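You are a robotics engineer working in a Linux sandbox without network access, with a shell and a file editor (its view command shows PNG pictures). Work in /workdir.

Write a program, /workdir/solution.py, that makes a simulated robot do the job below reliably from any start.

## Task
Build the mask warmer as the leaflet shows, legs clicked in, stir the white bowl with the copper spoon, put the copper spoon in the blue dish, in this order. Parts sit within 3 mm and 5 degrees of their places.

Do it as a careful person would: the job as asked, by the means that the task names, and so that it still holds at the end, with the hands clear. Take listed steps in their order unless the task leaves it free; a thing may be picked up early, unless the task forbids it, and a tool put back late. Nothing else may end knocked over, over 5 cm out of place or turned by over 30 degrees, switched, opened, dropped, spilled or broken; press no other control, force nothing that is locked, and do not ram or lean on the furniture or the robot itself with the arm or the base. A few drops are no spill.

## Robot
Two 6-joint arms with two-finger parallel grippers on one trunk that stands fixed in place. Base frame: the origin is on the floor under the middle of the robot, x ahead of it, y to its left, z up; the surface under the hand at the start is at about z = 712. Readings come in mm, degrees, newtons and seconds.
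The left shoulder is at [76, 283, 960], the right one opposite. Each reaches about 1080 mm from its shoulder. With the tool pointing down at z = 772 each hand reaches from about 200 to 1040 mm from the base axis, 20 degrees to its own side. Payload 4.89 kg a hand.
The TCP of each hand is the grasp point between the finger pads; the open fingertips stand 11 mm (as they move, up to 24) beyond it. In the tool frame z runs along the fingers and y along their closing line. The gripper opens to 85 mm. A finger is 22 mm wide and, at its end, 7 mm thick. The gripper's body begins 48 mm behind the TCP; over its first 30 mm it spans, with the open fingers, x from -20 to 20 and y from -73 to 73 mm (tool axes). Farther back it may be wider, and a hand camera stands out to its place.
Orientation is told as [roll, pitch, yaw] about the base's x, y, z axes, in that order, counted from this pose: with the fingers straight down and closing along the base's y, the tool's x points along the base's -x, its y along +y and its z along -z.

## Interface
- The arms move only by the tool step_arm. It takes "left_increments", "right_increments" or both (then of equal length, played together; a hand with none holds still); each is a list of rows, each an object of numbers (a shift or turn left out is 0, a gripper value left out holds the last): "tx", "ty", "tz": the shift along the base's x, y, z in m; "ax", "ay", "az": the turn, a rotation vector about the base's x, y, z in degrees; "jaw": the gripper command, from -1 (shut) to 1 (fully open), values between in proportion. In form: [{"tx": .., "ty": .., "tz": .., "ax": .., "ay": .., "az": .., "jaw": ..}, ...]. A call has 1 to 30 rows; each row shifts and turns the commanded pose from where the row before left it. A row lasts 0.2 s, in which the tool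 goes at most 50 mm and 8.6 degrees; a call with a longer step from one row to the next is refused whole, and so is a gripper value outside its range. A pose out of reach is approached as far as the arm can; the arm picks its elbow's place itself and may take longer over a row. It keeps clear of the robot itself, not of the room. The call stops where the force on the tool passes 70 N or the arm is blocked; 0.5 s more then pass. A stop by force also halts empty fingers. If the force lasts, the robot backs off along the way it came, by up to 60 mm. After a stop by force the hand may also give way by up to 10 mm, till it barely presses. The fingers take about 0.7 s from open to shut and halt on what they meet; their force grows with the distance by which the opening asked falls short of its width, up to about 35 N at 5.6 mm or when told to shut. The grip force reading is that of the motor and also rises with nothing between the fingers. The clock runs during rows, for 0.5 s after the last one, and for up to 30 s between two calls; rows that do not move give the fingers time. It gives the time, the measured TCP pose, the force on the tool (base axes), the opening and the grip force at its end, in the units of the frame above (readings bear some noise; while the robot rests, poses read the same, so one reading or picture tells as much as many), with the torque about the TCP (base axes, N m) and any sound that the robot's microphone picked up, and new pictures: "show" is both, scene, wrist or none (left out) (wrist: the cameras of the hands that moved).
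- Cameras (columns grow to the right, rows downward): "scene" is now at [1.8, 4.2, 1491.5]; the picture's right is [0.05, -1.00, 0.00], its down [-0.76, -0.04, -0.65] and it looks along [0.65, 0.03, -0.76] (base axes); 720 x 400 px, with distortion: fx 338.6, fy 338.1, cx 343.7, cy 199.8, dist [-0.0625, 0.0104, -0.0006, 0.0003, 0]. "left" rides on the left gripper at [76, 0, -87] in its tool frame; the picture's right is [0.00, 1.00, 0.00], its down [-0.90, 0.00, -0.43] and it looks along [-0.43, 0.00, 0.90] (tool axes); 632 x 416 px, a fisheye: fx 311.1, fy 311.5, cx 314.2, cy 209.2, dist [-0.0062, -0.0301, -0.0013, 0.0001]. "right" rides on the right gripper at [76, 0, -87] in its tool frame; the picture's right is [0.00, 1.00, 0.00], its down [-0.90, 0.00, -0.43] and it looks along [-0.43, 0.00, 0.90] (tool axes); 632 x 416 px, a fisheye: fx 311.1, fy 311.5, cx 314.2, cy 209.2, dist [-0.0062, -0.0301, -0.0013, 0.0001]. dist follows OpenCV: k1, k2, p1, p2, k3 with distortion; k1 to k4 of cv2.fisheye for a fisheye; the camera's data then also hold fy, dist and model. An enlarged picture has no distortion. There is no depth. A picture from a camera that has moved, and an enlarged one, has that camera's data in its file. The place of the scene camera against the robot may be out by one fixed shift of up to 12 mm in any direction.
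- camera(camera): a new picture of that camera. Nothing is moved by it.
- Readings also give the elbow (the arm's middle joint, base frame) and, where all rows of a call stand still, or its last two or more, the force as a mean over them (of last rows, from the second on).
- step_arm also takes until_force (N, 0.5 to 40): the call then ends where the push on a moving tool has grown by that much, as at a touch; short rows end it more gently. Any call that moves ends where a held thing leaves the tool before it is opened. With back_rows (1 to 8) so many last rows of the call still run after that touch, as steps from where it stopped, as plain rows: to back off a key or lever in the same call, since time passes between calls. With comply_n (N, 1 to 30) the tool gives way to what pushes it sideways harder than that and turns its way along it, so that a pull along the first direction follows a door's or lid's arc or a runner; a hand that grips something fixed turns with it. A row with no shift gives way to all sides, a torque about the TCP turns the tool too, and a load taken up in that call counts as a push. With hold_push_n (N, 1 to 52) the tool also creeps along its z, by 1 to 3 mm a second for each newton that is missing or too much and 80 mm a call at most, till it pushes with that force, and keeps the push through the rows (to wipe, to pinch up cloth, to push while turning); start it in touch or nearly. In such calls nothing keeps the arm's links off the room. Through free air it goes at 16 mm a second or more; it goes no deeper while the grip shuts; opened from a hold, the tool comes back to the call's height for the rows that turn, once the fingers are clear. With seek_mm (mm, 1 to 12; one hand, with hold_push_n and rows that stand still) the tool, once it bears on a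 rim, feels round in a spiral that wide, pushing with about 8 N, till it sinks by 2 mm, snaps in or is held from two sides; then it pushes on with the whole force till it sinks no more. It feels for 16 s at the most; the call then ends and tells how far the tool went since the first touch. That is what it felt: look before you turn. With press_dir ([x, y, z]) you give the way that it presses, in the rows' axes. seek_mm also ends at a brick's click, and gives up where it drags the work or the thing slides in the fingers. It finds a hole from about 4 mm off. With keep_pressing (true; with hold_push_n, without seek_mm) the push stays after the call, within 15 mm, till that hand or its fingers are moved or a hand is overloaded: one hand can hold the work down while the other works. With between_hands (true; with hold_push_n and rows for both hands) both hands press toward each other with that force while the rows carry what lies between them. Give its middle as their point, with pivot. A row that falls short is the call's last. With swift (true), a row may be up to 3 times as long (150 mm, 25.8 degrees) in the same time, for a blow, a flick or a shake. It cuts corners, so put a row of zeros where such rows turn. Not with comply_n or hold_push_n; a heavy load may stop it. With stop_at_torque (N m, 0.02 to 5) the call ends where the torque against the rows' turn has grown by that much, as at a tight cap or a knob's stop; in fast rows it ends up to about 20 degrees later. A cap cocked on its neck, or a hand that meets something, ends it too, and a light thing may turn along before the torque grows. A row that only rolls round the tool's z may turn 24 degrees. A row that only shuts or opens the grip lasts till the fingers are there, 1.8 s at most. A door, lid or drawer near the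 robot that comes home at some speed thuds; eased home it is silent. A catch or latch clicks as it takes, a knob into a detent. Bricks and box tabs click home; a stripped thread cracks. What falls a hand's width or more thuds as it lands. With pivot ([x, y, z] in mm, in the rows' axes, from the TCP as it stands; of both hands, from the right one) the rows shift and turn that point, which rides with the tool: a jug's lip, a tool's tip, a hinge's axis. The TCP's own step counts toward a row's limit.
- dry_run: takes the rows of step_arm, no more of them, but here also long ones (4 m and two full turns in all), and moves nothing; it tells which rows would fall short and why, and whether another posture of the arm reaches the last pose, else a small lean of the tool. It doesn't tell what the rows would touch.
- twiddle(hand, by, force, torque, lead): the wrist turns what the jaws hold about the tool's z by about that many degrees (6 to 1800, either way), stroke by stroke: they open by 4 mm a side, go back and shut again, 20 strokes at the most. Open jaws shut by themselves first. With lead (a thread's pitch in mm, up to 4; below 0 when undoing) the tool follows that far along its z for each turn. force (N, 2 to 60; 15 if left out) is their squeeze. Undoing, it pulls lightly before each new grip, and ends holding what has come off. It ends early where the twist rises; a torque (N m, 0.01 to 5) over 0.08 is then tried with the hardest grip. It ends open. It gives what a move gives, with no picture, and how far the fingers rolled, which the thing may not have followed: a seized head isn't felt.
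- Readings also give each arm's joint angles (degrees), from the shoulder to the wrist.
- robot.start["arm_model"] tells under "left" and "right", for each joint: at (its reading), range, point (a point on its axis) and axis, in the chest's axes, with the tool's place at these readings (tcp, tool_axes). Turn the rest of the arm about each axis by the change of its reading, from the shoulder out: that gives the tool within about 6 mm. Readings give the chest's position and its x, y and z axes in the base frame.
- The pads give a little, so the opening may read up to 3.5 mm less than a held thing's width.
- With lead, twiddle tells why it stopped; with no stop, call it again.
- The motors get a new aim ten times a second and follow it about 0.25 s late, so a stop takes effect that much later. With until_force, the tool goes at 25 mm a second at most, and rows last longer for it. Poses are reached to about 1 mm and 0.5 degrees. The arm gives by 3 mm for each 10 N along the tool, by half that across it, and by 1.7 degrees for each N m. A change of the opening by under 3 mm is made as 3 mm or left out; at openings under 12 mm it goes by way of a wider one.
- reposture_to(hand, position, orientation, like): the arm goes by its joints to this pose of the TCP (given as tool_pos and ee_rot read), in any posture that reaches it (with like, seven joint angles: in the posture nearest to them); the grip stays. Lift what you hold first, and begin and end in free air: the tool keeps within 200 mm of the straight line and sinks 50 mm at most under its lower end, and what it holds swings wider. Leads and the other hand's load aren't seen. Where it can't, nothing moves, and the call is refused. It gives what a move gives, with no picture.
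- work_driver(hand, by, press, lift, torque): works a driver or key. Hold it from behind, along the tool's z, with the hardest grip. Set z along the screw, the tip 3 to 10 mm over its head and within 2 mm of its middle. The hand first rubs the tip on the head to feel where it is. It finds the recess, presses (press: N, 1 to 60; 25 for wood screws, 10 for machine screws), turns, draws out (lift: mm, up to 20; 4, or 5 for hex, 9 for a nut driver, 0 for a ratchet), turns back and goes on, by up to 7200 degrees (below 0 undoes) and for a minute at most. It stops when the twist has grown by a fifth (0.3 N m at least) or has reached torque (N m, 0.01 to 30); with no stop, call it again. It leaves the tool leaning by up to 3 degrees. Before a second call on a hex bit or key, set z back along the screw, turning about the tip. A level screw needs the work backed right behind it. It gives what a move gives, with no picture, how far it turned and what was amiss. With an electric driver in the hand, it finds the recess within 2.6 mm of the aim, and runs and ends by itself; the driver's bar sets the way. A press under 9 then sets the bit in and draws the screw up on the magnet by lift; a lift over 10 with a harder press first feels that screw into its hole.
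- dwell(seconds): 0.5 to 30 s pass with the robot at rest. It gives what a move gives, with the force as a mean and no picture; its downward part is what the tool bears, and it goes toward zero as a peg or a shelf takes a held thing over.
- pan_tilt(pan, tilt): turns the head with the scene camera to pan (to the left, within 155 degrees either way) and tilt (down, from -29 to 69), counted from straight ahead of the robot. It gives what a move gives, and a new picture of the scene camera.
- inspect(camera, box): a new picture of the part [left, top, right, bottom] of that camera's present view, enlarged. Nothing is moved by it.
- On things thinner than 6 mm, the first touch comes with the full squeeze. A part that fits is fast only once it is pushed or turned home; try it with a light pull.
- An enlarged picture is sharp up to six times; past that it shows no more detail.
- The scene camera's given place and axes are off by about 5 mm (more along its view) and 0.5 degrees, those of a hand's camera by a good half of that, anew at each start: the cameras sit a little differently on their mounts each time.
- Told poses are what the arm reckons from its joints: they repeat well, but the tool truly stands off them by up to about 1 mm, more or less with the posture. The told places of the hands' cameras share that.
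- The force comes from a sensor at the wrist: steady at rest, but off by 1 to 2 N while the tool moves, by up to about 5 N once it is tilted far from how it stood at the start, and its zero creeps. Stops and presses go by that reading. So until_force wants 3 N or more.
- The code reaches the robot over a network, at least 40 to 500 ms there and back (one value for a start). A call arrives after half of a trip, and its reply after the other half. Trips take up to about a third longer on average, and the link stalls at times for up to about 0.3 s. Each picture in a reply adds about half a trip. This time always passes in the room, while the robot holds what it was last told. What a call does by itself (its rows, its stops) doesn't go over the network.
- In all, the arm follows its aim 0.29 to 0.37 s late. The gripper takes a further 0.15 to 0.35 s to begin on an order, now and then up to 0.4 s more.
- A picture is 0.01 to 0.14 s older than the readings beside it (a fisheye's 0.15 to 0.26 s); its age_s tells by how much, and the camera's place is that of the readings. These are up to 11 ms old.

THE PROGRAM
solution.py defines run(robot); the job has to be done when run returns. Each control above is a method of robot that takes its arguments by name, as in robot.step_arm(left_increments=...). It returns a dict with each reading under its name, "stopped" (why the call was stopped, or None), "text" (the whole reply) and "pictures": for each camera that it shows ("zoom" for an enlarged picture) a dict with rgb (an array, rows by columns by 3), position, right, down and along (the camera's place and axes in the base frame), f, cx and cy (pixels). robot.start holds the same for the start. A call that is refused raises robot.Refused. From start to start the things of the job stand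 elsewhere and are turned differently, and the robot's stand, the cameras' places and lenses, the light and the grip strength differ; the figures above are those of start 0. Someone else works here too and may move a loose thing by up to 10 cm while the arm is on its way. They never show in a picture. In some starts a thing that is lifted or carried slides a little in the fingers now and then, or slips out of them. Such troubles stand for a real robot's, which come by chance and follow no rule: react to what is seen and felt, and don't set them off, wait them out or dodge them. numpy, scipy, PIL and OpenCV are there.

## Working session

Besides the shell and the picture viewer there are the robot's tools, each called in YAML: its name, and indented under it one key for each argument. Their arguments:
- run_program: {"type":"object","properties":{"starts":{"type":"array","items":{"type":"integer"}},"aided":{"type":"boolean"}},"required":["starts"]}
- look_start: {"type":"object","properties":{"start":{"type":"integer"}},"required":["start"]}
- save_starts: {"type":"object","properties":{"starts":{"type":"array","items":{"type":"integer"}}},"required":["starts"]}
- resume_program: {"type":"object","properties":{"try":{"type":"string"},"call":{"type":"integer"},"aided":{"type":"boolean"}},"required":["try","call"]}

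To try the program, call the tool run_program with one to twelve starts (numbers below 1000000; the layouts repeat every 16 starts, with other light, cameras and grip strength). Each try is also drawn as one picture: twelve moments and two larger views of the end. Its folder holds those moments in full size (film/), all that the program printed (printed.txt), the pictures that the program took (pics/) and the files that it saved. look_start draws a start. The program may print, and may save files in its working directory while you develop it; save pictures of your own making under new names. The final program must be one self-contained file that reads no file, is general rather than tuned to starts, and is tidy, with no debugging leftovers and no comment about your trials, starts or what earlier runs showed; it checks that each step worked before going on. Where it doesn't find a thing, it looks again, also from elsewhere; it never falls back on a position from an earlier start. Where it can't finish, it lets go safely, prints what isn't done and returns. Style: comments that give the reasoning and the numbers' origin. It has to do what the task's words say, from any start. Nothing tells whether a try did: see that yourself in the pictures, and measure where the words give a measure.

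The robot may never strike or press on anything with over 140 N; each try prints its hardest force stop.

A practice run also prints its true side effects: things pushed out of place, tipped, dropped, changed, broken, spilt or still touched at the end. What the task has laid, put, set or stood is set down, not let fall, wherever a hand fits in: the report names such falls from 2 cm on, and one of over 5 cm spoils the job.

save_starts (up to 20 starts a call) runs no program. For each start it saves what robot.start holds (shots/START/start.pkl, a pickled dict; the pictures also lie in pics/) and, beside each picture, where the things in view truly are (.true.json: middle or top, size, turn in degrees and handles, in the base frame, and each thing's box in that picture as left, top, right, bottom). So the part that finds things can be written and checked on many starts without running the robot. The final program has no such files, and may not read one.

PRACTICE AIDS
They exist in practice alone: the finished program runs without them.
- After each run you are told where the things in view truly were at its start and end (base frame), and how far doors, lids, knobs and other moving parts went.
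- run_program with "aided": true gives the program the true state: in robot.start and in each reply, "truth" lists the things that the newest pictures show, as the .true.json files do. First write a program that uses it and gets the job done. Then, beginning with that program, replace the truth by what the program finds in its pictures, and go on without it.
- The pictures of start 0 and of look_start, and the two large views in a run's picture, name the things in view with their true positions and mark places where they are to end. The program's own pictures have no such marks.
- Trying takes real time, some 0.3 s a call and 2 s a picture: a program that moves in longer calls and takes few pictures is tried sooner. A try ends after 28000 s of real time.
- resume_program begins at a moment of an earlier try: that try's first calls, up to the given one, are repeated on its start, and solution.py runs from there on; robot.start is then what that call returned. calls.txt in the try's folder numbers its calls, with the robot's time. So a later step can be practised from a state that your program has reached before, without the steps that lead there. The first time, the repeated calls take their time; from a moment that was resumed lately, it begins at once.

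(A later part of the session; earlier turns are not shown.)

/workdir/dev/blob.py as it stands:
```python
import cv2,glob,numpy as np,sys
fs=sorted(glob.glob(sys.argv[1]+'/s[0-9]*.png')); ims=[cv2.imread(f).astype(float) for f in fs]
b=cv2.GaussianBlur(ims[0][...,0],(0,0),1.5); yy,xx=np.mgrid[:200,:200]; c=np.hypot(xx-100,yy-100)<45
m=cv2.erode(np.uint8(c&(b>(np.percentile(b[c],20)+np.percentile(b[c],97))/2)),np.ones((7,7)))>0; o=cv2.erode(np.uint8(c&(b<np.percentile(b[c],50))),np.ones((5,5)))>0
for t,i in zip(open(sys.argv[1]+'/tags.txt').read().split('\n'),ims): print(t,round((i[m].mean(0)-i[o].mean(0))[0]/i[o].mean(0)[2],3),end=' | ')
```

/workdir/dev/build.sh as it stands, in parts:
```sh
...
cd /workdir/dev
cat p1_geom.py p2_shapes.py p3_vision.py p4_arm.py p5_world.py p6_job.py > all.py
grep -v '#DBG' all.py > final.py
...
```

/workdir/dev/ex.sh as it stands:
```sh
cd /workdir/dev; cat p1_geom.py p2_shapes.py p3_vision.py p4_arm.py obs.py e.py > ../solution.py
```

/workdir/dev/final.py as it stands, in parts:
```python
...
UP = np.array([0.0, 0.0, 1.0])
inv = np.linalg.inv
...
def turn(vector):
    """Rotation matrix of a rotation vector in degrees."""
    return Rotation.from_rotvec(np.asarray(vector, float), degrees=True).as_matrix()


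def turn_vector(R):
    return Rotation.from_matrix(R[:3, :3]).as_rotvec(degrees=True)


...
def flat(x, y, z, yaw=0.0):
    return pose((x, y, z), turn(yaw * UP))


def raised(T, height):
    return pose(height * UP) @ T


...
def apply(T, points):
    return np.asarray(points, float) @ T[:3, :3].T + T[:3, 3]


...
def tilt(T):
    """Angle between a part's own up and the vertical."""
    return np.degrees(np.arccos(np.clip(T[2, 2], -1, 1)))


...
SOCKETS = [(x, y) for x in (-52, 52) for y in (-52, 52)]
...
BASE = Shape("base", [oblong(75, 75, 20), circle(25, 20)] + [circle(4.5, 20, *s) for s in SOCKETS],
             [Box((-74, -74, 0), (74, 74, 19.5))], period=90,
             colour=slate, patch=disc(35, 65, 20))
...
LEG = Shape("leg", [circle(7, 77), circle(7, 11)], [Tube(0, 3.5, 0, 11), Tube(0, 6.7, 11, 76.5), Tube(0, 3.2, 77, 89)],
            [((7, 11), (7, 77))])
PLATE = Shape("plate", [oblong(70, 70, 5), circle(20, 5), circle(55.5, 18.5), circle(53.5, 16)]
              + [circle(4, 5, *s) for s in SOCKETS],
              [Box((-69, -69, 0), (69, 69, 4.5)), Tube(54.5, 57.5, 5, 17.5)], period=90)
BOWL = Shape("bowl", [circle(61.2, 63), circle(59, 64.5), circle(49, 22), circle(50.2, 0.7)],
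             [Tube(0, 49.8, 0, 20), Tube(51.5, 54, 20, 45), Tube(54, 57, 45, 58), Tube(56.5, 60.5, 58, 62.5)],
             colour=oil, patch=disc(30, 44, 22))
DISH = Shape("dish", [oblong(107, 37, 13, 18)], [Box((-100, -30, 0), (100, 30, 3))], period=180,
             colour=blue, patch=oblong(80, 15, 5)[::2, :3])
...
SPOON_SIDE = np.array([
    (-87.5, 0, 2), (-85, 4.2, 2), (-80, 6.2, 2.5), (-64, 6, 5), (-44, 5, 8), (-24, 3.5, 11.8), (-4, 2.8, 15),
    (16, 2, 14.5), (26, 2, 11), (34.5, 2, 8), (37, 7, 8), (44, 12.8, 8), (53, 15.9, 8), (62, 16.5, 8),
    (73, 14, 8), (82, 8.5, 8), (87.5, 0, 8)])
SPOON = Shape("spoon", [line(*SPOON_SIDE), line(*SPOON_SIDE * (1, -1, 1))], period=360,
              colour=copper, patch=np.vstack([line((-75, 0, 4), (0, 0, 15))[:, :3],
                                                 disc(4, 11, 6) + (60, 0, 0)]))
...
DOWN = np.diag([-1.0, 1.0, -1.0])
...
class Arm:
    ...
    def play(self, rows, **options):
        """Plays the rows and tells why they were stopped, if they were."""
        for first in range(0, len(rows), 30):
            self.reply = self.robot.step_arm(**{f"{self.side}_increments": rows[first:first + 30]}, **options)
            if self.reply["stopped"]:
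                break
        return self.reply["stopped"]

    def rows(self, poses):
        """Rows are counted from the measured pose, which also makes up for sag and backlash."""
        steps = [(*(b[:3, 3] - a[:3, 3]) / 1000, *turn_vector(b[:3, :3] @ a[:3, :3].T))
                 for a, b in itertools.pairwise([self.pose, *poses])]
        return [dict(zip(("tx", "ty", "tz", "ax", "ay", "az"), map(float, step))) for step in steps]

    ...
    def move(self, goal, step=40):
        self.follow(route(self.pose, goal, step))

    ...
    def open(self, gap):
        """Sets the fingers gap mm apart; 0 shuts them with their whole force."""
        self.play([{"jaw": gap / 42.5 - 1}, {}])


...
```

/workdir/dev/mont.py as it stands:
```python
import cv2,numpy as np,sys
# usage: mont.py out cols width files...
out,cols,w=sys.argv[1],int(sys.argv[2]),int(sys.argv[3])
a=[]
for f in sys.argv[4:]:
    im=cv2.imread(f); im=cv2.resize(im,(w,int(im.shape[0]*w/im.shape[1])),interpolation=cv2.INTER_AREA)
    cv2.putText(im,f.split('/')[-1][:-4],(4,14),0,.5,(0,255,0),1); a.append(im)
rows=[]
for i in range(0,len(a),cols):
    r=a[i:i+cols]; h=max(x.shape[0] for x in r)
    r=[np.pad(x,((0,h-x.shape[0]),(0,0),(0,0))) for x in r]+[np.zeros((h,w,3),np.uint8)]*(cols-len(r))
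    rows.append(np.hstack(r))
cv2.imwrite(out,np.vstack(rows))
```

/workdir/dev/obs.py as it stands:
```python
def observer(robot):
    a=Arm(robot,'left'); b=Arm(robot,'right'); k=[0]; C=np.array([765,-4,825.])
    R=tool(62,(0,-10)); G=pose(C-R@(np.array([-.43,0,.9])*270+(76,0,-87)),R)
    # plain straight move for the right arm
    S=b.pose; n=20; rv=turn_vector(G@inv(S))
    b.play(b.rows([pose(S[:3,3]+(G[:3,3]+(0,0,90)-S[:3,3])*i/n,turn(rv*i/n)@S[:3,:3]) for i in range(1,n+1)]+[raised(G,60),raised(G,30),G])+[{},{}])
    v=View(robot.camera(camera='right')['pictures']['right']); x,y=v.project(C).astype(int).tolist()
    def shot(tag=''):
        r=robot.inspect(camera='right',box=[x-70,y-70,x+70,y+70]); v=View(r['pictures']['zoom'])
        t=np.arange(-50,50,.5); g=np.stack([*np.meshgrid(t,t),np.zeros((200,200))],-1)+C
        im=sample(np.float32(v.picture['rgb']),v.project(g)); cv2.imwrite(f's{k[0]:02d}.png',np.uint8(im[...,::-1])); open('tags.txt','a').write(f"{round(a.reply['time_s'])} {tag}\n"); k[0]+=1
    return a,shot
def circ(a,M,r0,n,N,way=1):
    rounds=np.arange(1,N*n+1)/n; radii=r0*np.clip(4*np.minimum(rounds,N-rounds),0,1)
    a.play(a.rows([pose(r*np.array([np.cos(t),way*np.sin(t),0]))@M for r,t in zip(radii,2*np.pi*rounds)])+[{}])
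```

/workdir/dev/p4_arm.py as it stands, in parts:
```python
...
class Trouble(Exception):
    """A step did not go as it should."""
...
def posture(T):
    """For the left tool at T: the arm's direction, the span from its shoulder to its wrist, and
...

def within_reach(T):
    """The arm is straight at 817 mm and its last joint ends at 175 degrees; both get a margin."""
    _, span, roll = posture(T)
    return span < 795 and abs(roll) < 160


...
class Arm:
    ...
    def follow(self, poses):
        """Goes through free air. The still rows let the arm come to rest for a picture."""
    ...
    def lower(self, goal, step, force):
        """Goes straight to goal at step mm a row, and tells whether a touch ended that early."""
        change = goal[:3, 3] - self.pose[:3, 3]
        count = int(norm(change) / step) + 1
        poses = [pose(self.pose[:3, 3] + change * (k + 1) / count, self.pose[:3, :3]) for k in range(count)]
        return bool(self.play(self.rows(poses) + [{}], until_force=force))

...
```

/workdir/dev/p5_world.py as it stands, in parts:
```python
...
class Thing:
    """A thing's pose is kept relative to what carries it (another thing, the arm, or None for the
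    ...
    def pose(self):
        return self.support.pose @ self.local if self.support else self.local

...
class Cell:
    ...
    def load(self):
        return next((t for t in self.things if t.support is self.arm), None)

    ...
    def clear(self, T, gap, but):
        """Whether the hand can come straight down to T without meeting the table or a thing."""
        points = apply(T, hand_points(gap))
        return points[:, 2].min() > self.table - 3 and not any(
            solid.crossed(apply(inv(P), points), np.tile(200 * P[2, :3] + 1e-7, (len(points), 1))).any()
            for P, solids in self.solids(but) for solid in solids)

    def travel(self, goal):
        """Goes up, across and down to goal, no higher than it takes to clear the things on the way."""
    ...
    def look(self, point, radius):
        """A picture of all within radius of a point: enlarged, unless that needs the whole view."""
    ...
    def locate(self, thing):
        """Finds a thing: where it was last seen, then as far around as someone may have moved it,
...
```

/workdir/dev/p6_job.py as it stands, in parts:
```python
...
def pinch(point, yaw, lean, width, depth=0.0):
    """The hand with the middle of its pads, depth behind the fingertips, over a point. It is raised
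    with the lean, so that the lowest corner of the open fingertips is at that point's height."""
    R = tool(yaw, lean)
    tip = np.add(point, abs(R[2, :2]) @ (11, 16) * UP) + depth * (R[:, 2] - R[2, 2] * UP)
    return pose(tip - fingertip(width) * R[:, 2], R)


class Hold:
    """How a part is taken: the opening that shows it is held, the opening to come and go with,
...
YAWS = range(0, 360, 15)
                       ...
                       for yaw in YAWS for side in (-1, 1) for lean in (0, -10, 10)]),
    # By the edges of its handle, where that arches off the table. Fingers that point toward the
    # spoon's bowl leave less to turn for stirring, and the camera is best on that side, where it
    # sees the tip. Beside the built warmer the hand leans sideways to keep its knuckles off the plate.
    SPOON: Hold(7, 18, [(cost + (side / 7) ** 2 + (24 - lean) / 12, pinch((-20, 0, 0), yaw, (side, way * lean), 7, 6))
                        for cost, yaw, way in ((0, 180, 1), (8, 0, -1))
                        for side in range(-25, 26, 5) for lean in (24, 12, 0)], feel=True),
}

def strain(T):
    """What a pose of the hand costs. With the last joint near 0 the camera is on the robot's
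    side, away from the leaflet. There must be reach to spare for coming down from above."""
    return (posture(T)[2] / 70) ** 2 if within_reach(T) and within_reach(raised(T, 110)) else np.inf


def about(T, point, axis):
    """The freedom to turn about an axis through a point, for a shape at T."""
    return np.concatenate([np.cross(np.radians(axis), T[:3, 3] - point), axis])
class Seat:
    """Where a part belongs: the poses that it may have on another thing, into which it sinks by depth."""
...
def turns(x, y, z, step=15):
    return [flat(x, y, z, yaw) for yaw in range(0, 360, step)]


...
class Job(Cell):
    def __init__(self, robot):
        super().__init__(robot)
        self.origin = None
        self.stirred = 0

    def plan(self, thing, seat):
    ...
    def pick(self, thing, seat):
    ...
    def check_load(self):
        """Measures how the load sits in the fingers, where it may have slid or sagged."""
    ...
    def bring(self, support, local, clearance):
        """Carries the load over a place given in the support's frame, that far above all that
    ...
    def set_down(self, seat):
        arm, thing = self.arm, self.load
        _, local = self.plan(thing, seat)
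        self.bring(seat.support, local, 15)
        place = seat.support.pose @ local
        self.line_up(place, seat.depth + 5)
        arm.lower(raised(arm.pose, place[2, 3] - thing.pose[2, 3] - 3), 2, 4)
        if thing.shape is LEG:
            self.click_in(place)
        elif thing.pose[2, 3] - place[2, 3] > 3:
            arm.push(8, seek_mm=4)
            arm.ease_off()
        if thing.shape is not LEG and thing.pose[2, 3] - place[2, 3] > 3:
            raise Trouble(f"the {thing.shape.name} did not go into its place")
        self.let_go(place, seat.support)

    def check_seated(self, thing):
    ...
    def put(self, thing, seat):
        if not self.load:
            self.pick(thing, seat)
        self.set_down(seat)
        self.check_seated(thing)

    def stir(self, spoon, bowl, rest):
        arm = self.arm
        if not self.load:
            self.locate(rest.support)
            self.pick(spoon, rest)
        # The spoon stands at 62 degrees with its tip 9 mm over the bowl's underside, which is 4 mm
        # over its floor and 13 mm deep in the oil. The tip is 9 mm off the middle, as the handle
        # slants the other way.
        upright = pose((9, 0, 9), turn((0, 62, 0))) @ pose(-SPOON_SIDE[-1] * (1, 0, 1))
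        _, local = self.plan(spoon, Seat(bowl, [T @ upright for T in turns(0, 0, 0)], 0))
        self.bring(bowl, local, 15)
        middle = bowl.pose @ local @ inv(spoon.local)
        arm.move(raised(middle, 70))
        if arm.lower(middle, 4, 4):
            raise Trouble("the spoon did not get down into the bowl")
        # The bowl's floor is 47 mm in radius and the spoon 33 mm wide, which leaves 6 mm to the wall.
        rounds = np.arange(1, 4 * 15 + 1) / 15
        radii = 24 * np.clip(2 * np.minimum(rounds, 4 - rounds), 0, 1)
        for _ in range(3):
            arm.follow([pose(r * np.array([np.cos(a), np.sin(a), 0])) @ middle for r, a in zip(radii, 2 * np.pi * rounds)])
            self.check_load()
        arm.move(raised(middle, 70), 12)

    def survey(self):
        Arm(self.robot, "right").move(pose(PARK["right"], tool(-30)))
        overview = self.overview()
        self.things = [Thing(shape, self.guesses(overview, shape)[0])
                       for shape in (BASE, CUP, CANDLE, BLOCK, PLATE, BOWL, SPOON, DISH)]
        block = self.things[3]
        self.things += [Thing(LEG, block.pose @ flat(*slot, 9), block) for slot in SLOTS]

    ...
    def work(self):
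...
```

```bash
cd /workdir/dev; python mont.py /tmp/m.png 6 260 ../runs/031_start0/s*.png; ls ../runs/031_start0/film; python - <<'E'
import json,glob
f=sorted(glob.glob('/workdir/shots/0/*.true.json')+glob.glob('/workdir/shots/0/pics/*.true.json'))
print(f)
d=json.load(open(f[0]))
for t in (d if isinstance(d,list) else d.get('things',d)):
    if 'spoon' in str(t) or 'bowl' in str(t): print(t)
E
```

```text
00_454s.png
01_481s.png
02_481s.png
03_509s.png
04_509s.png
05_537s.png
06_537s.png
07_566s.png
08_566s.png
09_597s.png
10_597s.png
11_615s.png
['/workdir/shots/0/pics/000_left.true.json', '/workdir/shots/0/pics/000_right.true.json', '/workdir/shots/0/pics/000_scene.true.json']
{'name': 'white bowl', 'centre': [645.0, -150.0, 744.0], 'size': [122.0, 122.0, 64.0], 'yaw': -42.0, 'tilt': 0, 'foot_top_z': [712.0, 776.0], 'box': [43, 150, 96, 215]}
{'name': 'copper spoon', 'centre': [648.0, 102.0, 720.0], 'size': [175.0, 33.0, 16.0], 'yaw': 61.0, 'tilt': 0, 'foot_top_z': [712.0, 728.0], 'box': [135, 143, 220, 198]}
```

View /tmp/m.png

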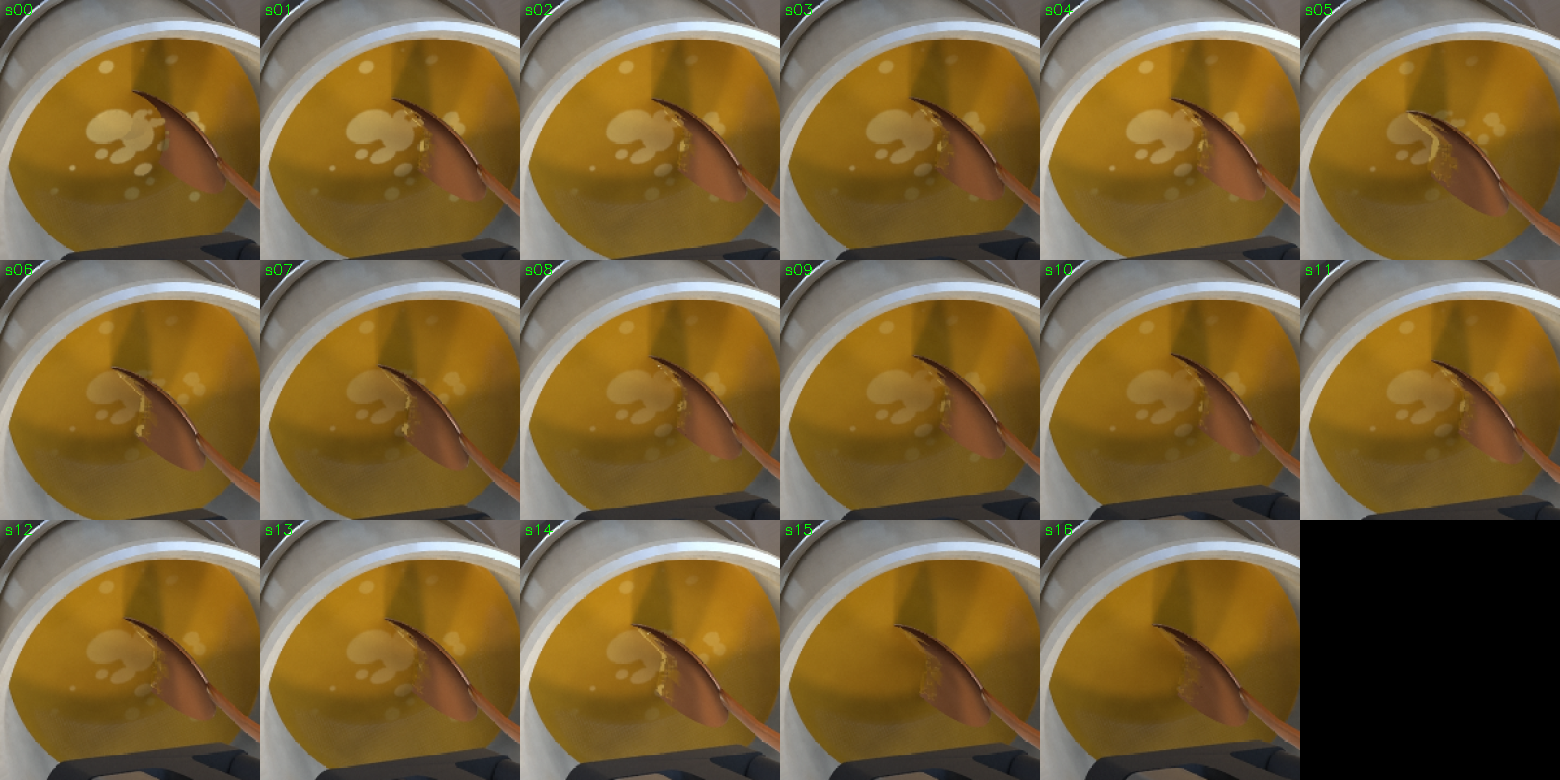

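```bash
cd /workdir/dev; python - <<'E'
s=open('obs.py').read()
s=s.replace("""write(f"{round(a.reply['time_s'])} {tag}\\n")""","""write(f"{round(a.reply['time_s'])} {tag} "+str([(t['centre'],t['tilt'],t['foot_top_z'][0]) for t in r.get('truth',[]) if t['name']=='copper spoon']).replace('.0','')+"\\n")""")
open('obs.py','w').write(s)
s=open('blob.py').read().replace("end=' | '","end='\\n'")
open('blob.py','w').write(s)
E
cat > e.py <<'E'
def run(robot):
    a,shot=observer(robot); M=a.pose.copy(); shot()
    ex=np.cross(M[:3,1],UP); ex*=np.sign(ex@M[:3,2]); ey=np.cross(UP,ex)
    def spiral(h,r0,N,k):
        G=raised(M,h); a.move(G)
        for i in range(k):
            rounds=np.arange(1,N*10+1)/10; radii=r0*np.sqrt(1-abs(2*rounds/N-1))
            a.play(a.rows([pose(r*np.array([np.cos(t+i),np.sin(t+i),0]))@G for r,t in zip(radii,2*np.pi*rounds)])+[{}]); a.move(G); shot(f'h{h} r{r0}')
    spiral(1,24,6,7)
    spiral(-2,24,6,3)
    spiral(-4,24,6,3)
E
sh ex.sh
```

```text
(no output)
```

resume_program:
  try: "022_start0"
  call: 260
  aided: true

```text
start 0: the program ran to its end; ended at 671 s after 71 calls; force stops 0; side effects: warm spoon is still touched; picture: runs/032_start0/film.png
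truly, at the start (base frame, mm): red candle cup middle [580.0, -33.0, 727.0], turned 127.0 degrees; beeswax candle middle [462.0, -5.0, 732.0], turned 83.0 degrees; warming plate middle [963.0, 151.0, 721.0], turned 45.0 degrees; white bowl middle [645.0, -150.0, 744.0], turned -42.0 degrees; brass leg middle [901.0, 318.0, 765.0], turned -69.0 degrees; brass leg middle [854.0, 300.0, 765.0], turned -69.0 degrees; brass leg middle [808.0, 282.0, 765.0], turned -69.0 degrees; brass leg middle [761.0, 264.0, 765.0], turned -69.0 degrees; copper spoon middle [648.0, 102.0, 720.0], turned 61.0 degrees; blue dish top [537.0, -240.0, 715.0], turned -39.0 degrees; blue dish middle [537.0, -240.0, 719.0], turned -39.0 degrees; flat oil bottle middle [512.0, -389.0, 721.0], turned -55.0 degrees; leaflet middle [995.0, -173.0, 845.0], turned -120.0 degrees; warmer base middle [768.0, -4.0, 722.0], turned -135.0 degrees; wrapped shea bar middle [446.0, -333.0, 722.0], turned -127.0 degrees; second window handle middle [803.0, -652.0, 1077.0], turned to 0.0 degrees (shut 0.0, open 90.0)
truly, at the end (base frame, mm): warming plate middle [765.0, -4.0, 807.0], turned 46.0 degrees; white bowl middle [764.0, -4.0, 835.0], turned -23.0 degrees; brass leg middle [692.0, -5.0, 766.0], turned -105.0 degrees; brass leg middle [764.0, 69.0, 766.0], turned -90.0 degrees; brass leg middle [766.0, -78.0, 766.0], turned -104.0 degrees; copper spoon middle [793.0, -20.0, 886.0], turned 152.0 degrees; blue dish top [537.0, -240.0, 715.0], turned -39.0 degrees; warmer base middle [765.0, -4.0, 722.0], turned -134.0 degrees; leaflet middle [995.0, -173.0, 845.0], turned -120.0 degrees; leg block middle [831.0, 291.0, 722.0], turned -159.0 degrees; blue dish middle [537.0, -240.0, 719.0], turned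 -39.0 degrees
truly, parts that move: second window handle turns from 0 (shut) to 90 (open) degrees: 0 at the start, 0 to 0 on the way, 0 at the end; pink gift box left side turns from 90 (shut) to 0 (open) degrees: 0 at the start, 0 to 0 on the way, 0 at the end; pink gift box left back ear turns from 90 (shut) to 0 (open) degrees: 0 at the start, 0 to 0 on the way, 0 at the end
```

```bash
cd /workdir/dev; python blob.py $(ls -d ../runs/* | tail -1)
```

```text
458  [([795, -21, 887], 64, 804)] 0.468
481 h1 r24 [([795, -20, 888], 63, 806)] 0.393
497 h1 r24 [([794, -20, 888], 63, 806)] 0.363
512 h1 r24 [([795, -20, 889], 63, 807)] 0.314
528 h1 r24 [([794, -20, 888], 63, 806)] 0.316
544 h1 r24 [([796, -21, 890], 67, 806)] 0.32
559 h1 r24 [([795, -21, 890], 66, 806)] 0.318
575 h1 r24 [([796, -20, 891], 66, 807)] 0.319
592 h-2 r24 [([794, -21, 888], 63, 805)] 0.265
607 h-2 r24 [([794, -20, 888], 63, 806)] 0.263
623 h-2 r24 [([795, -20, 888], 63, 806)] 0.265
640 h-4 r24 [([794, -20, 886], 61, 804)] 0.269
655 h-4 r24 [([794, -20, 887], 61, 806)] 0.263
671 h-4 r24 [([793, -20, 886], 60, 805)] 0.263
```

```bash
cd /workdir/dev; cat > e.py <<'E'
def run(robot):
    a,shot=observer(robot); M=a.pose.copy(); shot()
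    ex=np.cross(M[:3,1],UP); ex*=np.sign(ex@M[:3,2]); ey=np.cross(UP,ex)
    tip=np.array([758.5,-3,809.5]); R=turn(-ey*18)
    U=pose((764,-4,813.5))@pose((0,0,0),R)@pose(-tip)@M
    a.move(raised(M,5)); a.move(U,8); shot('up')
    for r,k in ((20,2),(24,2),(27,2),(29,3),(31,3)):
        for i in range(k): circ(a,U,r,12,4); a.move(U); shot(f'r{r}')
E
sh ex.sh
```

```text
(no output)
```

resume_program:
  try: "022_start0"
  call: 260
  aided: true

```text
start 0: the program ran to its end; ended at 619 s after 54 calls; force stops 0; side effects: warm spoon is still touched; picture: runs/033_start0/film.png
truly, at the start (base frame, mm): red candle cup middle [580.0, -33.0, 727.0], turned 127.0 degrees; beeswax candle middle [462.0, -5.0, 732.0], turned 83.0 degrees; warming plate middle [963.0, 151.0, 721.0], turned 45.0 degrees; white bowl middle [645.0, -150.0, 744.0], turned -42.0 degrees; brass leg middle [901.0, 318.0, 765.0], turned -69.0 degrees; brass leg middle [854.0, 300.0, 765.0], turned -69.0 degrees; brass leg middle [808.0, 282.0, 765.0], turned -69.0 degrees; brass leg middle [761.0, 264.0, 765.0], turned -69.0 degrees; copper spoon middle [648.0, 102.0, 720.0], turned 61.0 degrees; blue dish top [537.0, -240.0, 715.0], turned -39.0 degrees; blue dish middle [537.0, -240.0, 719.0], turned -39.0 degrees; flat oil bottle middle [512.0, -389.0, 721.0], turned -55.0 degrees; leaflet middle [995.0, -173.0, 845.0], turned -120.0 degrees; warmer base middle [768.0, -4.0, 722.0], turned -135.0 degrees; wrapped shea bar middle [446.0, -333.0, 722.0], turned -127.0 degrees; second window handle middle [803.0, -652.0, 1077.0], turned to 0.0 degrees (shut 0.0, open 90.0)
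truly, at the end (base frame, mm): warming plate middle [765.0, -4.0, 807.0], turned 46.0 degrees; white bowl middle [764.0, -4.0, 835.0], turned -23.0 degrees; brass leg middle [692.0, -5.0, 766.0], turned -105.0 degrees; brass leg middle [764.0, 69.0, 766.0], turned -90.0 degrees; brass leg middle [766.0, -78.0, 766.0], turned -104.0 degrees; copper spoon middle [774.0, -11.0, 903.0], turned 143.0 degrees; blue dish top [537.0, -240.0, 715.0], turned -39.0 degrees; warmer base middle [765.0, -4.0, 722.0], turned -134.0 degrees; leaflet middle [995.0, -173.0, 845.0], turned -120.0 degrees; leg block middle [831.0, 291.0, 722.0], turned -159.0 degrees; blue dish middle [537.0, -240.0, 719.0], turned -39.0 degrees
truly, parts that move: second window handle turns from 0 (shut) to 90 (open) degrees: 0 at the start, 0 to 0 on the way, 0 at the end; pink gift box left side turns from 90 (shut) to 0 (open) degrees: 0 at the start, 0 to 0 on the way, 0 at the end; pink gift box left back ear turns from 90 (shut) to 0 (open) degrees: 0 at the start, 0 to 0 on the way, 0 at the end
```

```bash
cd /workdir/dev; D=$(ls -d ../runs/* | tail -1); python blob.py $D; python mont.py /tmp/m.png 7 220 $D/s[0-9]*.png
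```

```text
458  [([795, -21, 887], 64, 804)] 0.468
468 up [([777, -12, 899], 82, 811)] 0.401
480 r20 [([777, -12, 900], 82, 811)] 0.314
493 r20 [([777, -12, 899], 82, 811)] 0.171
506 r24 [([777, -12, 901], 82, 813)] -0.03
518 r24 [([776, -11, 901], 82, 813)] -0.035
531 r27 [([777, -13, 901], 82, 813)] -0.036
543 r27 [([775, -12, 902], 83, 813)] -0.037
556 r29 [([775, -12, 902], 83, 814)] -0.04
568 r29 [([775, -12, 902], 82, 814)] -0.038
581 r29 [([775, -12, 902], 82, 813)] -0.037
594 r31 [([775, -12, 902], 82, 814)] -0.035
606 r31 [([775, -12, 902], 83, 814)] -0.04
619 r31 [([774, -11, 903], 83, 814)] -0.035
```

View /tmp/m.png

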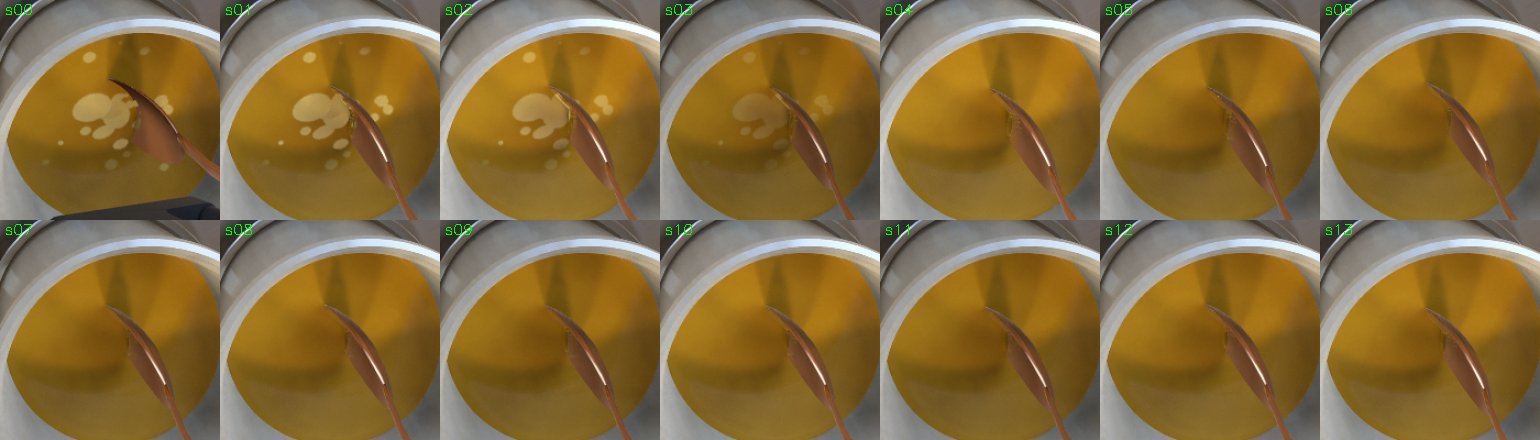

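```bash
cd /workdir/dev
python - <<'E'
s=open('p4_arm.py').read()
s=s.replace('''def within_reach(T):
    """The arm is straight at 817 mm and its last joint ends at 175 degrees; both get a margin."""
    _, span, roll = posture(T)
    return span < 795 and abs(roll) < 160
''','''def within_reach(T, margin=22):
    """The arm is straight at 817 mm and its last joint ends at 175 degrees; both get a margin."""
    _, span, roll = posture(T)
    return span < 817 - margin and abs(roll) < 160
''')
open('p4_arm.py','w').write(s)

s=open('p6_job.py').read()
s=s.replace('''    """What a pose of the hand costs. With the last joint near 0 the camera is on the robot's
    side, away from the leaflet. There must be reach to spare for coming down from above."""
    return (posture(T)[2] / 70) ** 2 if within_reach(T) and within_reach(raised(T, 110)) else np.inf
''','''    """What a pose of the hand costs. With the last joint near 0 the camera is on the robot's
    side, away from the leaflet. Reach is best kept to spare, also for coming down from above."""
    if not (within_reach(T, 7) and within_reach(raised(T, 110), 7)):
        return np.inf
    _, span, roll = posture(T)
    return (roll / 70) ** 2 + (max(0, span - 765) / 15) ** 2
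''')
a=s.index('    # By the edges of its handle'); b=s.index('}\n\n\ndef strain')
s=s[:a]+'''    # By the edges of its handle, where that arches off the table. Fingers that point toward the
    # spoon's bowl leave less to turn for stirring, and the camera is on that side, where it sees
    # the tip. Beside the built warmer the hand leans sideways to keep its knuckles off the plate.
    SPOON: Hold(8.5, 19, [((side / 7) ** 2 + ((24 - lean) / 4) ** 2, pinch((-20, 0, 0), 180, (side, lean), 8.5, 6))
                          for side in range(-25, 26, 5) for lean in (30, 24, 18, 12)], feel=True),
'''+s[b:]
a=s.index('    def stir(self'); b=s.index('    def survey(self')
s=s[:a]+'''    def specks(self, bowl):
        """The share of the oil's surface that is taken up by pale drops that are not mixed in."""
        middle = apply(bowl.pose, (0, 0, 22))
        R = self.arm.pose[:3, :3]
        self.travel(pose(middle + 190 * UP - R @ self.mount[:3, 3] + 50 * R[:, 1] * (1, 1, 0), R))
        view = self.look(middle, 70)
        ticks = np.arange(-45, 45, 0.5)
        plan = np.stack([*np.meshgrid(ticks, ticks), np.zeros((len(ticks),) * 2)], -1) + middle
        pickle.dump(dict(picture=view.picture,camera=view.camera,hand=self.arm.pose,gap=self.arm.gap,bowl=bowl.pose,spoon=self.load.pose),open(f'oil{self.robot._c}.pkl','wb')) #DBG
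        return 0

    def stir(self, spoon, bowl, rest):
        arm = self.arm
        if not self.load:
            self.locate(rest.support)
            self.pick(spoon, rest)
        level = turn(-tilt(spoon.pose) * 0 * UP) @ arm.pose[:3, :3]
        self.specks(bowl)
        # Nearly upright, all of the spoon goes round the bowl's middle. Its tip is 4 mm over the
        # bowl's floor, which is 6.5 mm thick, so that it doesn't drag and turn in the fingers.
        upright = pose((2, 0, 10.5), turn((0, 82, 0))) @ pose(-SPOON_SIDE[-1] * (1, 0, 1))
        _, local = self.plan(spoon, Seat(bowl, [T @ upright for T in turns(0, 0, 0)], 0))
        self.bring(bowl, local, 15)
        middle = bowl.pose @ local @ inv(spoon.local)
        arm.move(raised(middle, 70))
        if arm.lower(middle, 4, 4):
            raise Trouble("the spoon did not get down into the bowl")
        # The bowl's floor is 47 mm in radius and the spoon 33 mm wide, which leaves 4 mm to the wall.
        rounds = np.arange(1, 20 * 12 + 1) / 12
        radii = 26 * np.clip(2 * np.minimum(rounds, 20 - rounds), 0, 1)
        arm.follow([pose(r * np.array([np.cos(a), np.sin(a), 0])) @ middle for r, a in zip(radii, 2 * np.pi * rounds)])
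        arm.move(raised(middle, 70), 12)
        self.travel(pose(arm.pose[:3, 3], level))
        self.specks(bowl)

'''+s[b:]
s=s.replace('''        self.set_down(seat)
        self.check_seated(thing)''','''        self.set_down(seat)
        # A leg's click has told that it is home.
        if thing.shape is not LEG:
            self.check_seated(thing)''')
s=s.replace('''        arm.lower(raised(arm.pose, place[2, 3] - thing.pose[2, 3] - 3), 2, 4)
        if thing.shape is LEG:''','''        arm.lower(raised(arm.pose, place[2, 3] - thing.pose[2, 3] - 3), 2, 4)
        if thing.shape is not LEG and thing.pose[2, 3] - place[2, 3] > 3:
            self.check_load()
        if thing.shape is LEG:''')
s=s.replace("        self.stirred = 0\n","")
open('p6_job.py','w').write(s)
E
cat t4.py; cat h.py | head -40
```

```text
exec(open('h.py').read())
LAY=json.load(open('layouts.json'))
class A: pass
for i,L in enumerate(LAY):
    if not all(L[k] for k in ('dish','block','plate')): print(i,'missing',[k for k in L if not L[k]])
    T={k:flat(v[0],v[1],712,v[2]) for k,v in L.items() if v}
    j=Job.__new__(Job); j.table=712; j.arm=A()
    base=Thing(BASE,T['base']); plate=Thing(PLATE,raised(T['base'],86),base); bowl=Thing(BOWL,raised(T['base'],91),plate)
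    spoon=Thing(SPOON,T['spoon']); dish=Thing(DISH,T['dish']); j.things=[base,plate,bowl,spoon,dish]+[Thing(LEG,T['base']@flat(*s,9.5),base) for s in SOCKETS]
    try:
        g,seat=j.plan(spoon,dish,[flat(0,0,3,y) for y in (0,180)])
        up=pose((9,0,9),turn((0,62,0)))@pose(-SPOON_SIDE[-1]*(1,0,1))
        t=min((flat(0,0,0,y)@up for y in YAWS),key=lambda t:strain(bowl.pose@t@g)); H=bowl.pose@t@g
        print(i,turn_vector(g[:3,:3]@DOWN).round(),np.round(posture(spoon.pose@g)),np.round(posture(dish.pose@seat@g)),'stir',np.round(posture(H)),H[:3,2].round(2),(H[:3,3]-bowl.pose[:3,3]).round(),j.clear(H,7,[spoon]))
    except Trouble as e: print(i,e)
import pickle,glob,json,time,sys
for f in ('p1_geom','p2_shapes','p3_vision','p4_arm','p5_world','p6_job'): exec(open(f'/workdir/dev/{f}.py').read())
np.set_printoptions(suppress=True,linewidth=200,precision=2)
SH={s.name:s for s in (BASE,CUP,CANDLE,BLOCK,PLATE,BOWL,SPOON,DISH,LEG)}
def P(T): return f"({T[0,3]:.1f},{T[1,3]:.1f},{T[2,3]:.1f} y{heading(T[:,0]):.1f} t{tilt(T):.1f})"
def pic(path):
    d=json.load(open(path+'.json')); d['rgb']=cv2.imread(path+'.png')[...,::-1].copy(); return d
def rec(run,n):
    """view, shape, T, freedom, others, hand, gap of a recognise call"""
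    d=pickle.load(open(glob.glob(f'/workdir/runs/{run}*/rec{n:03d}.pkl')[0],'rb'))
    d['picture']['rgb']=cv2.imdecode(d['picture']['rgb'],1)
    v=View(d['picture'],[(d['hand'],hand_solids(d['gap']))]); v.camera=d['camera']
    d['view']=v; d['shape']=SH[d['name']]; d['others']=[(T,SH[n].solids) for n,T in d['things']]
    return d
def draw(v,items,scale=1):
    im=cv2.resize(np.uint8(v.picture['rgb'])[...,::-1],None,fx=scale,fy=scale,interpolation=cv2.INTER_CUBIC).copy()
    for sh,T,*o in items:
        o=o[0] if o else ()
        m=edge_matches(v,sh,T,1.0,o)
        if not len(m[0]): continue
        px=v.project(apply(T,m[0])); ok=m[3]&(abs(((px-m[1])*m[2]).sum(1))<max(1.2,.5/v.pixel(T[:3,3])))
        for p,k in zip(px,ok): cv2.circle(im,tuple(np.int32(((p+.5)*scale-.5)*4)),4,(0,255,0) if k else (255,0,255),-1,cv2.LINE_AA,2)
    return im
def sheet(ims,cols,out='/tmp/a.png',w=None):
    w=w or ims[0].shape[1]
    a=[cv2.resize(i,(w,int(i.shape[0]*w/i.shape[1])),interpolation=cv2.INTER_AREA) for i in ims]; rows=[]
    for i in range(0,len(a),cols):
        r=a[i:i+cols]; h=max(x.shape[0] for x in r)
        rows.append(np.hstack([np.pad(x,((0,h-x.shape[0]),(0,0),(0,0))) for x in r]+[np.zeros((h,w,3),np.uint8)]*(cols-len(r))))
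    cv2.imwrite(out,np.vstack(rows))
```

```bash
cd /workdir/dev; python - <<'E'
s=open('p6_job.py').read()
a=s.index('    def specks(self'); b=s.index('    def survey(self')
s=s[:a]+'''    def specks(self, bowl):
        """The share of the oil's surface that is taken up by pale drops that are not mixed in.
        The spoon is held level over the bowl, to one side, so that the camera looks past it."""
        eye = (inv(self.load.local) @ self.mount)[:3, 3]
        beside = pose((-eye[0], -np.copysign(45, eye[1]), 125))
        grip, local = self.plan(self.load, Seat(bowl, [T @ beside for T in turns(0, 0, 0)], 0))
        self.travel(bowl.pose @ local @ grip)
        middle = apply(bowl.pose, (0, 0, 22))
        view = self.look(middle, 70)
        pickle.dump(dict(picture=view.picture,camera=view.camera,hand=self.arm.pose,gap=self.arm.gap,bowl=bowl.pose,spoon=self.load.pose),open(f'oil{self.robot._c}.pkl','wb')) #DBG
        return 0

    def stir(self, spoon, bowl, rest):
        arm = self.arm
        if not self.load:
            self.locate(rest.support)
            self.pick(spoon, rest)
        self.specks(bowl) #DBG
        # Nearly upright, all of the spoon goes round the bowl's middle. Its tip is 4 mm over the
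        # bowl's floor, which is 6.5 mm thick, so that it doesn't drag and turn in the fingers.
        upright = pose((2, 0, 10.5), turn((0, 82, 0))) @ pose(-SPOON_SIDE[-1] * (1, 0, 1))
        _, local = self.plan(spoon, Seat(bowl, [T @ upright for T in turns(0, 0, 0)], 0))
        self.bring(bowl, local, 15)
        middle = bowl.pose @ local @ inv(spoon.local)
        arm.move(raised(middle, 70))
        if arm.lower(middle, 4, 4):
            raise Trouble("the spoon did not get down into the bowl")
        # The bowl's floor is 47 mm in radius and the spoon 33 mm wide, which leaves 4 mm to the wall.
        rounds = np.arange(1, 20 * 12 + 1) / 12
        radii = 26 * np.clip(2 * np.minimum(rounds, 20 - rounds), 0, 1)
        arm.follow([pose(r * np.array([np.cos(a), np.sin(a), 0])) @ middle for r, a in zip(radii, 2 * np.pi * rounds)])
        arm.move(raised(middle, 70), 12)
        if self.specks(bowl) > 0.01:
            raise Trouble("the oil is not mixed yet")

'''+s[b:]
open('p6_job.py','w').write(s)
E
cat > t4.py <<'E'
exec(open('h.py').read())
LAY=json.load(open('layouts.json'))
class A: pass
for i,L in enumerate(LAY):
    T={k:flat(v[0],v[1],712,v[2]) for k,v in L.items() if v}
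    j=Job.__new__(Job); j.table=712; j.arm=A()
    base=Thing(BASE,T['base']); plate=Thing(PLATE,raised(T['base'],86),base); bowl=Thing(BOWL,raised(T['base'],91),plate)
    spoon=Thing(SPOON,T['spoon']); dish=Thing(DISH,T['dish']); j.things=[base,plate,bowl,spoon,dish]+[Thing(LEG,T['base']@flat(*s,9.5),base) for s in SOCKETS]
    try:
        g,seat=j.plan(spoon,Seat(dish,turns(0,0,3,180),12))
        up=pose((2,0,10.5),turn((0,82,0)))@pose(-SPOON_SIDE[-1]*(1,0,1))
        t=min((flat(0,0,0,y)@up for y in YAWS),key=lambda t:strain(bowl.pose@t@g)); H=bowl.pose@t@g
        low=min(j.clear(pose((26*np.cos(a),26*np.sin(a),-3))@H,9,[spoon]) for a in range(7))
        print(i,turn_vector(g[:3,:3]@DOWN).round(),np.round(posture(spoon.pose@g)),np.round(posture(dish.pose@seat@g)),'stir',np.round(posture(H)),H[:3,2].round(2),(H[:3,3]-bowl.pose[:3,3]).round(),low)
    except Trouble as e: print(i,e)
E
python t4.py
```

```text
0 [-19.  -8. 179.] [-23. 582. -95.] [-43. 774.   3.] stir [-22. 550.   2.] [ 0.88 -0.33 -0.34] [ -5.   3. 123.] True
1 [-28.   0. 178.] [ -17.  576. -119.] [-41. 779.   0.] stir [-20. 566.   2.] [ 0.87 -0.23 -0.44] [ -4.   1. 125.] True
2 [-28.   0. 178.] [-37. 589. -55.] [-55. 776.  14.] stir [-32. 527.   1.] [ 0.78 -0.45 -0.44] [ -4.   2. 125.] True
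3 [-19.   0. 179.] [ -23.  603. -121.] [-44. 790.  10.] stir [-20. 595.  -3.] [ 0.81 -0.47 -0.34] [ -4.   2. 123.] True
4 [-37.   0. 176.] [ -1. 520.  59.] [-44. 765.   2.] stir [-22. 509.   4.] [ 0.82 -0.22 -0.53] [ -4.   1. 127.] True
5 there is no room to handle the spoon
6 [-37.   0. 176.] [ -32.  487. -108.] [-53. 756.   9.] stir [-26. 481.  -2.] [ 0.73 -0.42 -0.53] [ -4.   2. 127.] True
7 [-19.  16. 178.] [ -21.  481. -102.] [-52. 643.  19.] stir [-26. 493.  -0.] [ 0.89 -0.31 -0.34] [ -7.   1. 124.] True
8 there is no room to handle the spoon
9 [-37.   0. 176.] [-38. 512. -77.] [-55. 728.  15.] stir [-31. 479.   1.] [ 0.73 -0.42 -0.53] [ -4.   2. 127.] True
10 [-19. -16. 178.] [ -36.  620. -102.] [-50. 785.   8.] stir [-29. 570.  -1.] [ 0.71 -0.61 -0.34] [ -4.   6. 124.] True
11 [-37.  -8. 176.] [-18. 575.  53.] [-44. 780.  -0.] stir [-22. 551.   3.] [ 0.79 -0.3  -0.53] [ -5.   3. 127.] True
12 [-37.   0. 176.] [  3. 546.  65.] [-41. 708.  -5.] stir [-17. 519.   1.] [ 0.82 -0.22 -0.53] [ -4.   1. 127.] True
13 [-19.  -8. 179.] [-15. 662.  10.] [-48. 796.  -4.] stir [-22. 583.  -3.] [ 0.77 -0.54 -0.34] [ -4.   4. 123.] True
14 [-19.   0. 179.] [ -24.  610. -110.] [-44. 793.   3.] stir [-20. 595.  -3.] [ 0.81 -0.47 -0.34] [ -4.   2. 123.] True
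15 [-37.   0. 176.] [ -8. 550.  54.] [-50. 748.  -4.] stir [-21. 487.  -5.] [ 0.73 -0.42 -0.53] [ -4.   2. 127.] True
```

```bash
cd /workdir/dev; cat > t6.py <<'E'
exec(open('h.py').read())
LAY=json.load(open('layouts.json'))
class A: pass
for i in (5,8,13):
    L=LAY[i]; print(i,{k:L[k] for k in ('base','spoon','dish')})
    T={k:flat(v[0],v[1],712,v[2]) for k,v in L.items() if v}
    j=Job.__new__(Job); j.table=712; j.arm=A()
    base=Thing(BASE,T['base']); plate=Thing(PLATE,raised(T['base'],86),base); bowl=Thing(BOWL,raised(T['base'],91),plate)
    spoon=Thing(SPOON,T['spoon']); dish=Thing(DISH,T['dish']); j.things=[base,plate,bowl,spoon,dish]+[Thing(LEG,T['base']@flat(*s,9.5),base) for s in SOCKETS]
    for yaw,way in ((180,1),(0,-1)):
      for lean in (24,12,0):
        for side in (-20,-10,0,10,20):
            g=pinch((-20,0,0),yaw,(side,way*lean),8.5,6)
            if j.clear(spoon.pose@g,19,[spoon]): print('  ',yaw,lean,side,np.round(posture(spoon.pose@g))[1:],[np.round(posture(dish.pose@s@g))[1:] for s in turns(0,0,3,180)])
E
python t6.py
```

```text
5 {'base': [626.0, -4.0, -135.0], 'spoon': [557.0, 87.0, 44.0], 'dish': [386.0, -249.0, -41.0]}
8 {'base': [768, -4, -135], 'spoon': [627.0, 135.0, 41.0], 'dish': [553.0, -272.0, -52.0]}
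   180 24 0 [ 485. -116.] [array([621., 173.]), array([876.,  -5.])]
   180 12 -10 [ 540. -116.] [array([670., 175.]), array([817., -10.])]
   180 12 0 [ 496. -119.] [array([666., 173.]), array([817.,  -6.])]
   180 12 10 [ 455. -121.] [array([665., 171.]), array([819.,  -2.])]
   180 0 -10 [ 558. -120.] [array([722., 176.]), array([759., -10.])]
   180 0 0 [ 513. -123.] [array([719., 173.]), array([760.,  -6.])]
   180 0 10 [ 471. -125.] [array([718., 170.]), array([763.,  -3.])]
   0 24 0 [485.  64.] [array([621.,  -7.]), array([876., 175.])]
   0 12 -10 [455.  59.] [array([665.,  -9.]), array([819., 178.])]
   0 12 0 [496.  61.] [array([666.,  -7.]), array([817., 174.])]
   0 12 10 [540.  64.] [array([670.,  -5.]), array([817., 170.])]
   0 0 -10 [471.  55.] [array([718., -10.]), array([763., 177.])]
   0 0 0 [513.  57.] [array([719.,  -7.]), array([760., 174.])]
   0 0 10 [558.  60.] [array([722.,  -4.]), array([759., 170.])]
13 {'base': [768.0, -75.0, -135.0], 'spoon': [684.0, 79.0, 176.0], 'dish': [495.0, -288.0, -52.0]}
   180 12 -10 [653.   8.] [array([655., 179.]), array([794.,  -6.])]
   180 12 0 [670.  12.] [array([648., 177.]), array([798.,  -3.])]
   180 0 -10 [600.  10.] [array([ 707., -180.]), array([737.,  -6.])]
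   180 0 0 [617.  13.] [array([700., 177.]), array([741.,  -3.])]
   180 0 10 [637.  17.] [array([696., 174.]), array([747.,   0.])]
   0 12 0 [ 670. -168.] [array([648.,  -3.]), array([798., 177.])]
   0 12 10 [ 653. -172.] [array([655.,  -1.]), array([794., 174.])]
   0 0 -10 [ 637. -163.] [array([696.,  -6.]), array([ 747., -180.])]
   0 0 0 [ 617. -167.] [array([700.,  -3.]), array([741., 177.])]
   0 0 10 [ 600. -170.] [array([707.,   0.]), array([737., 174.])]
```

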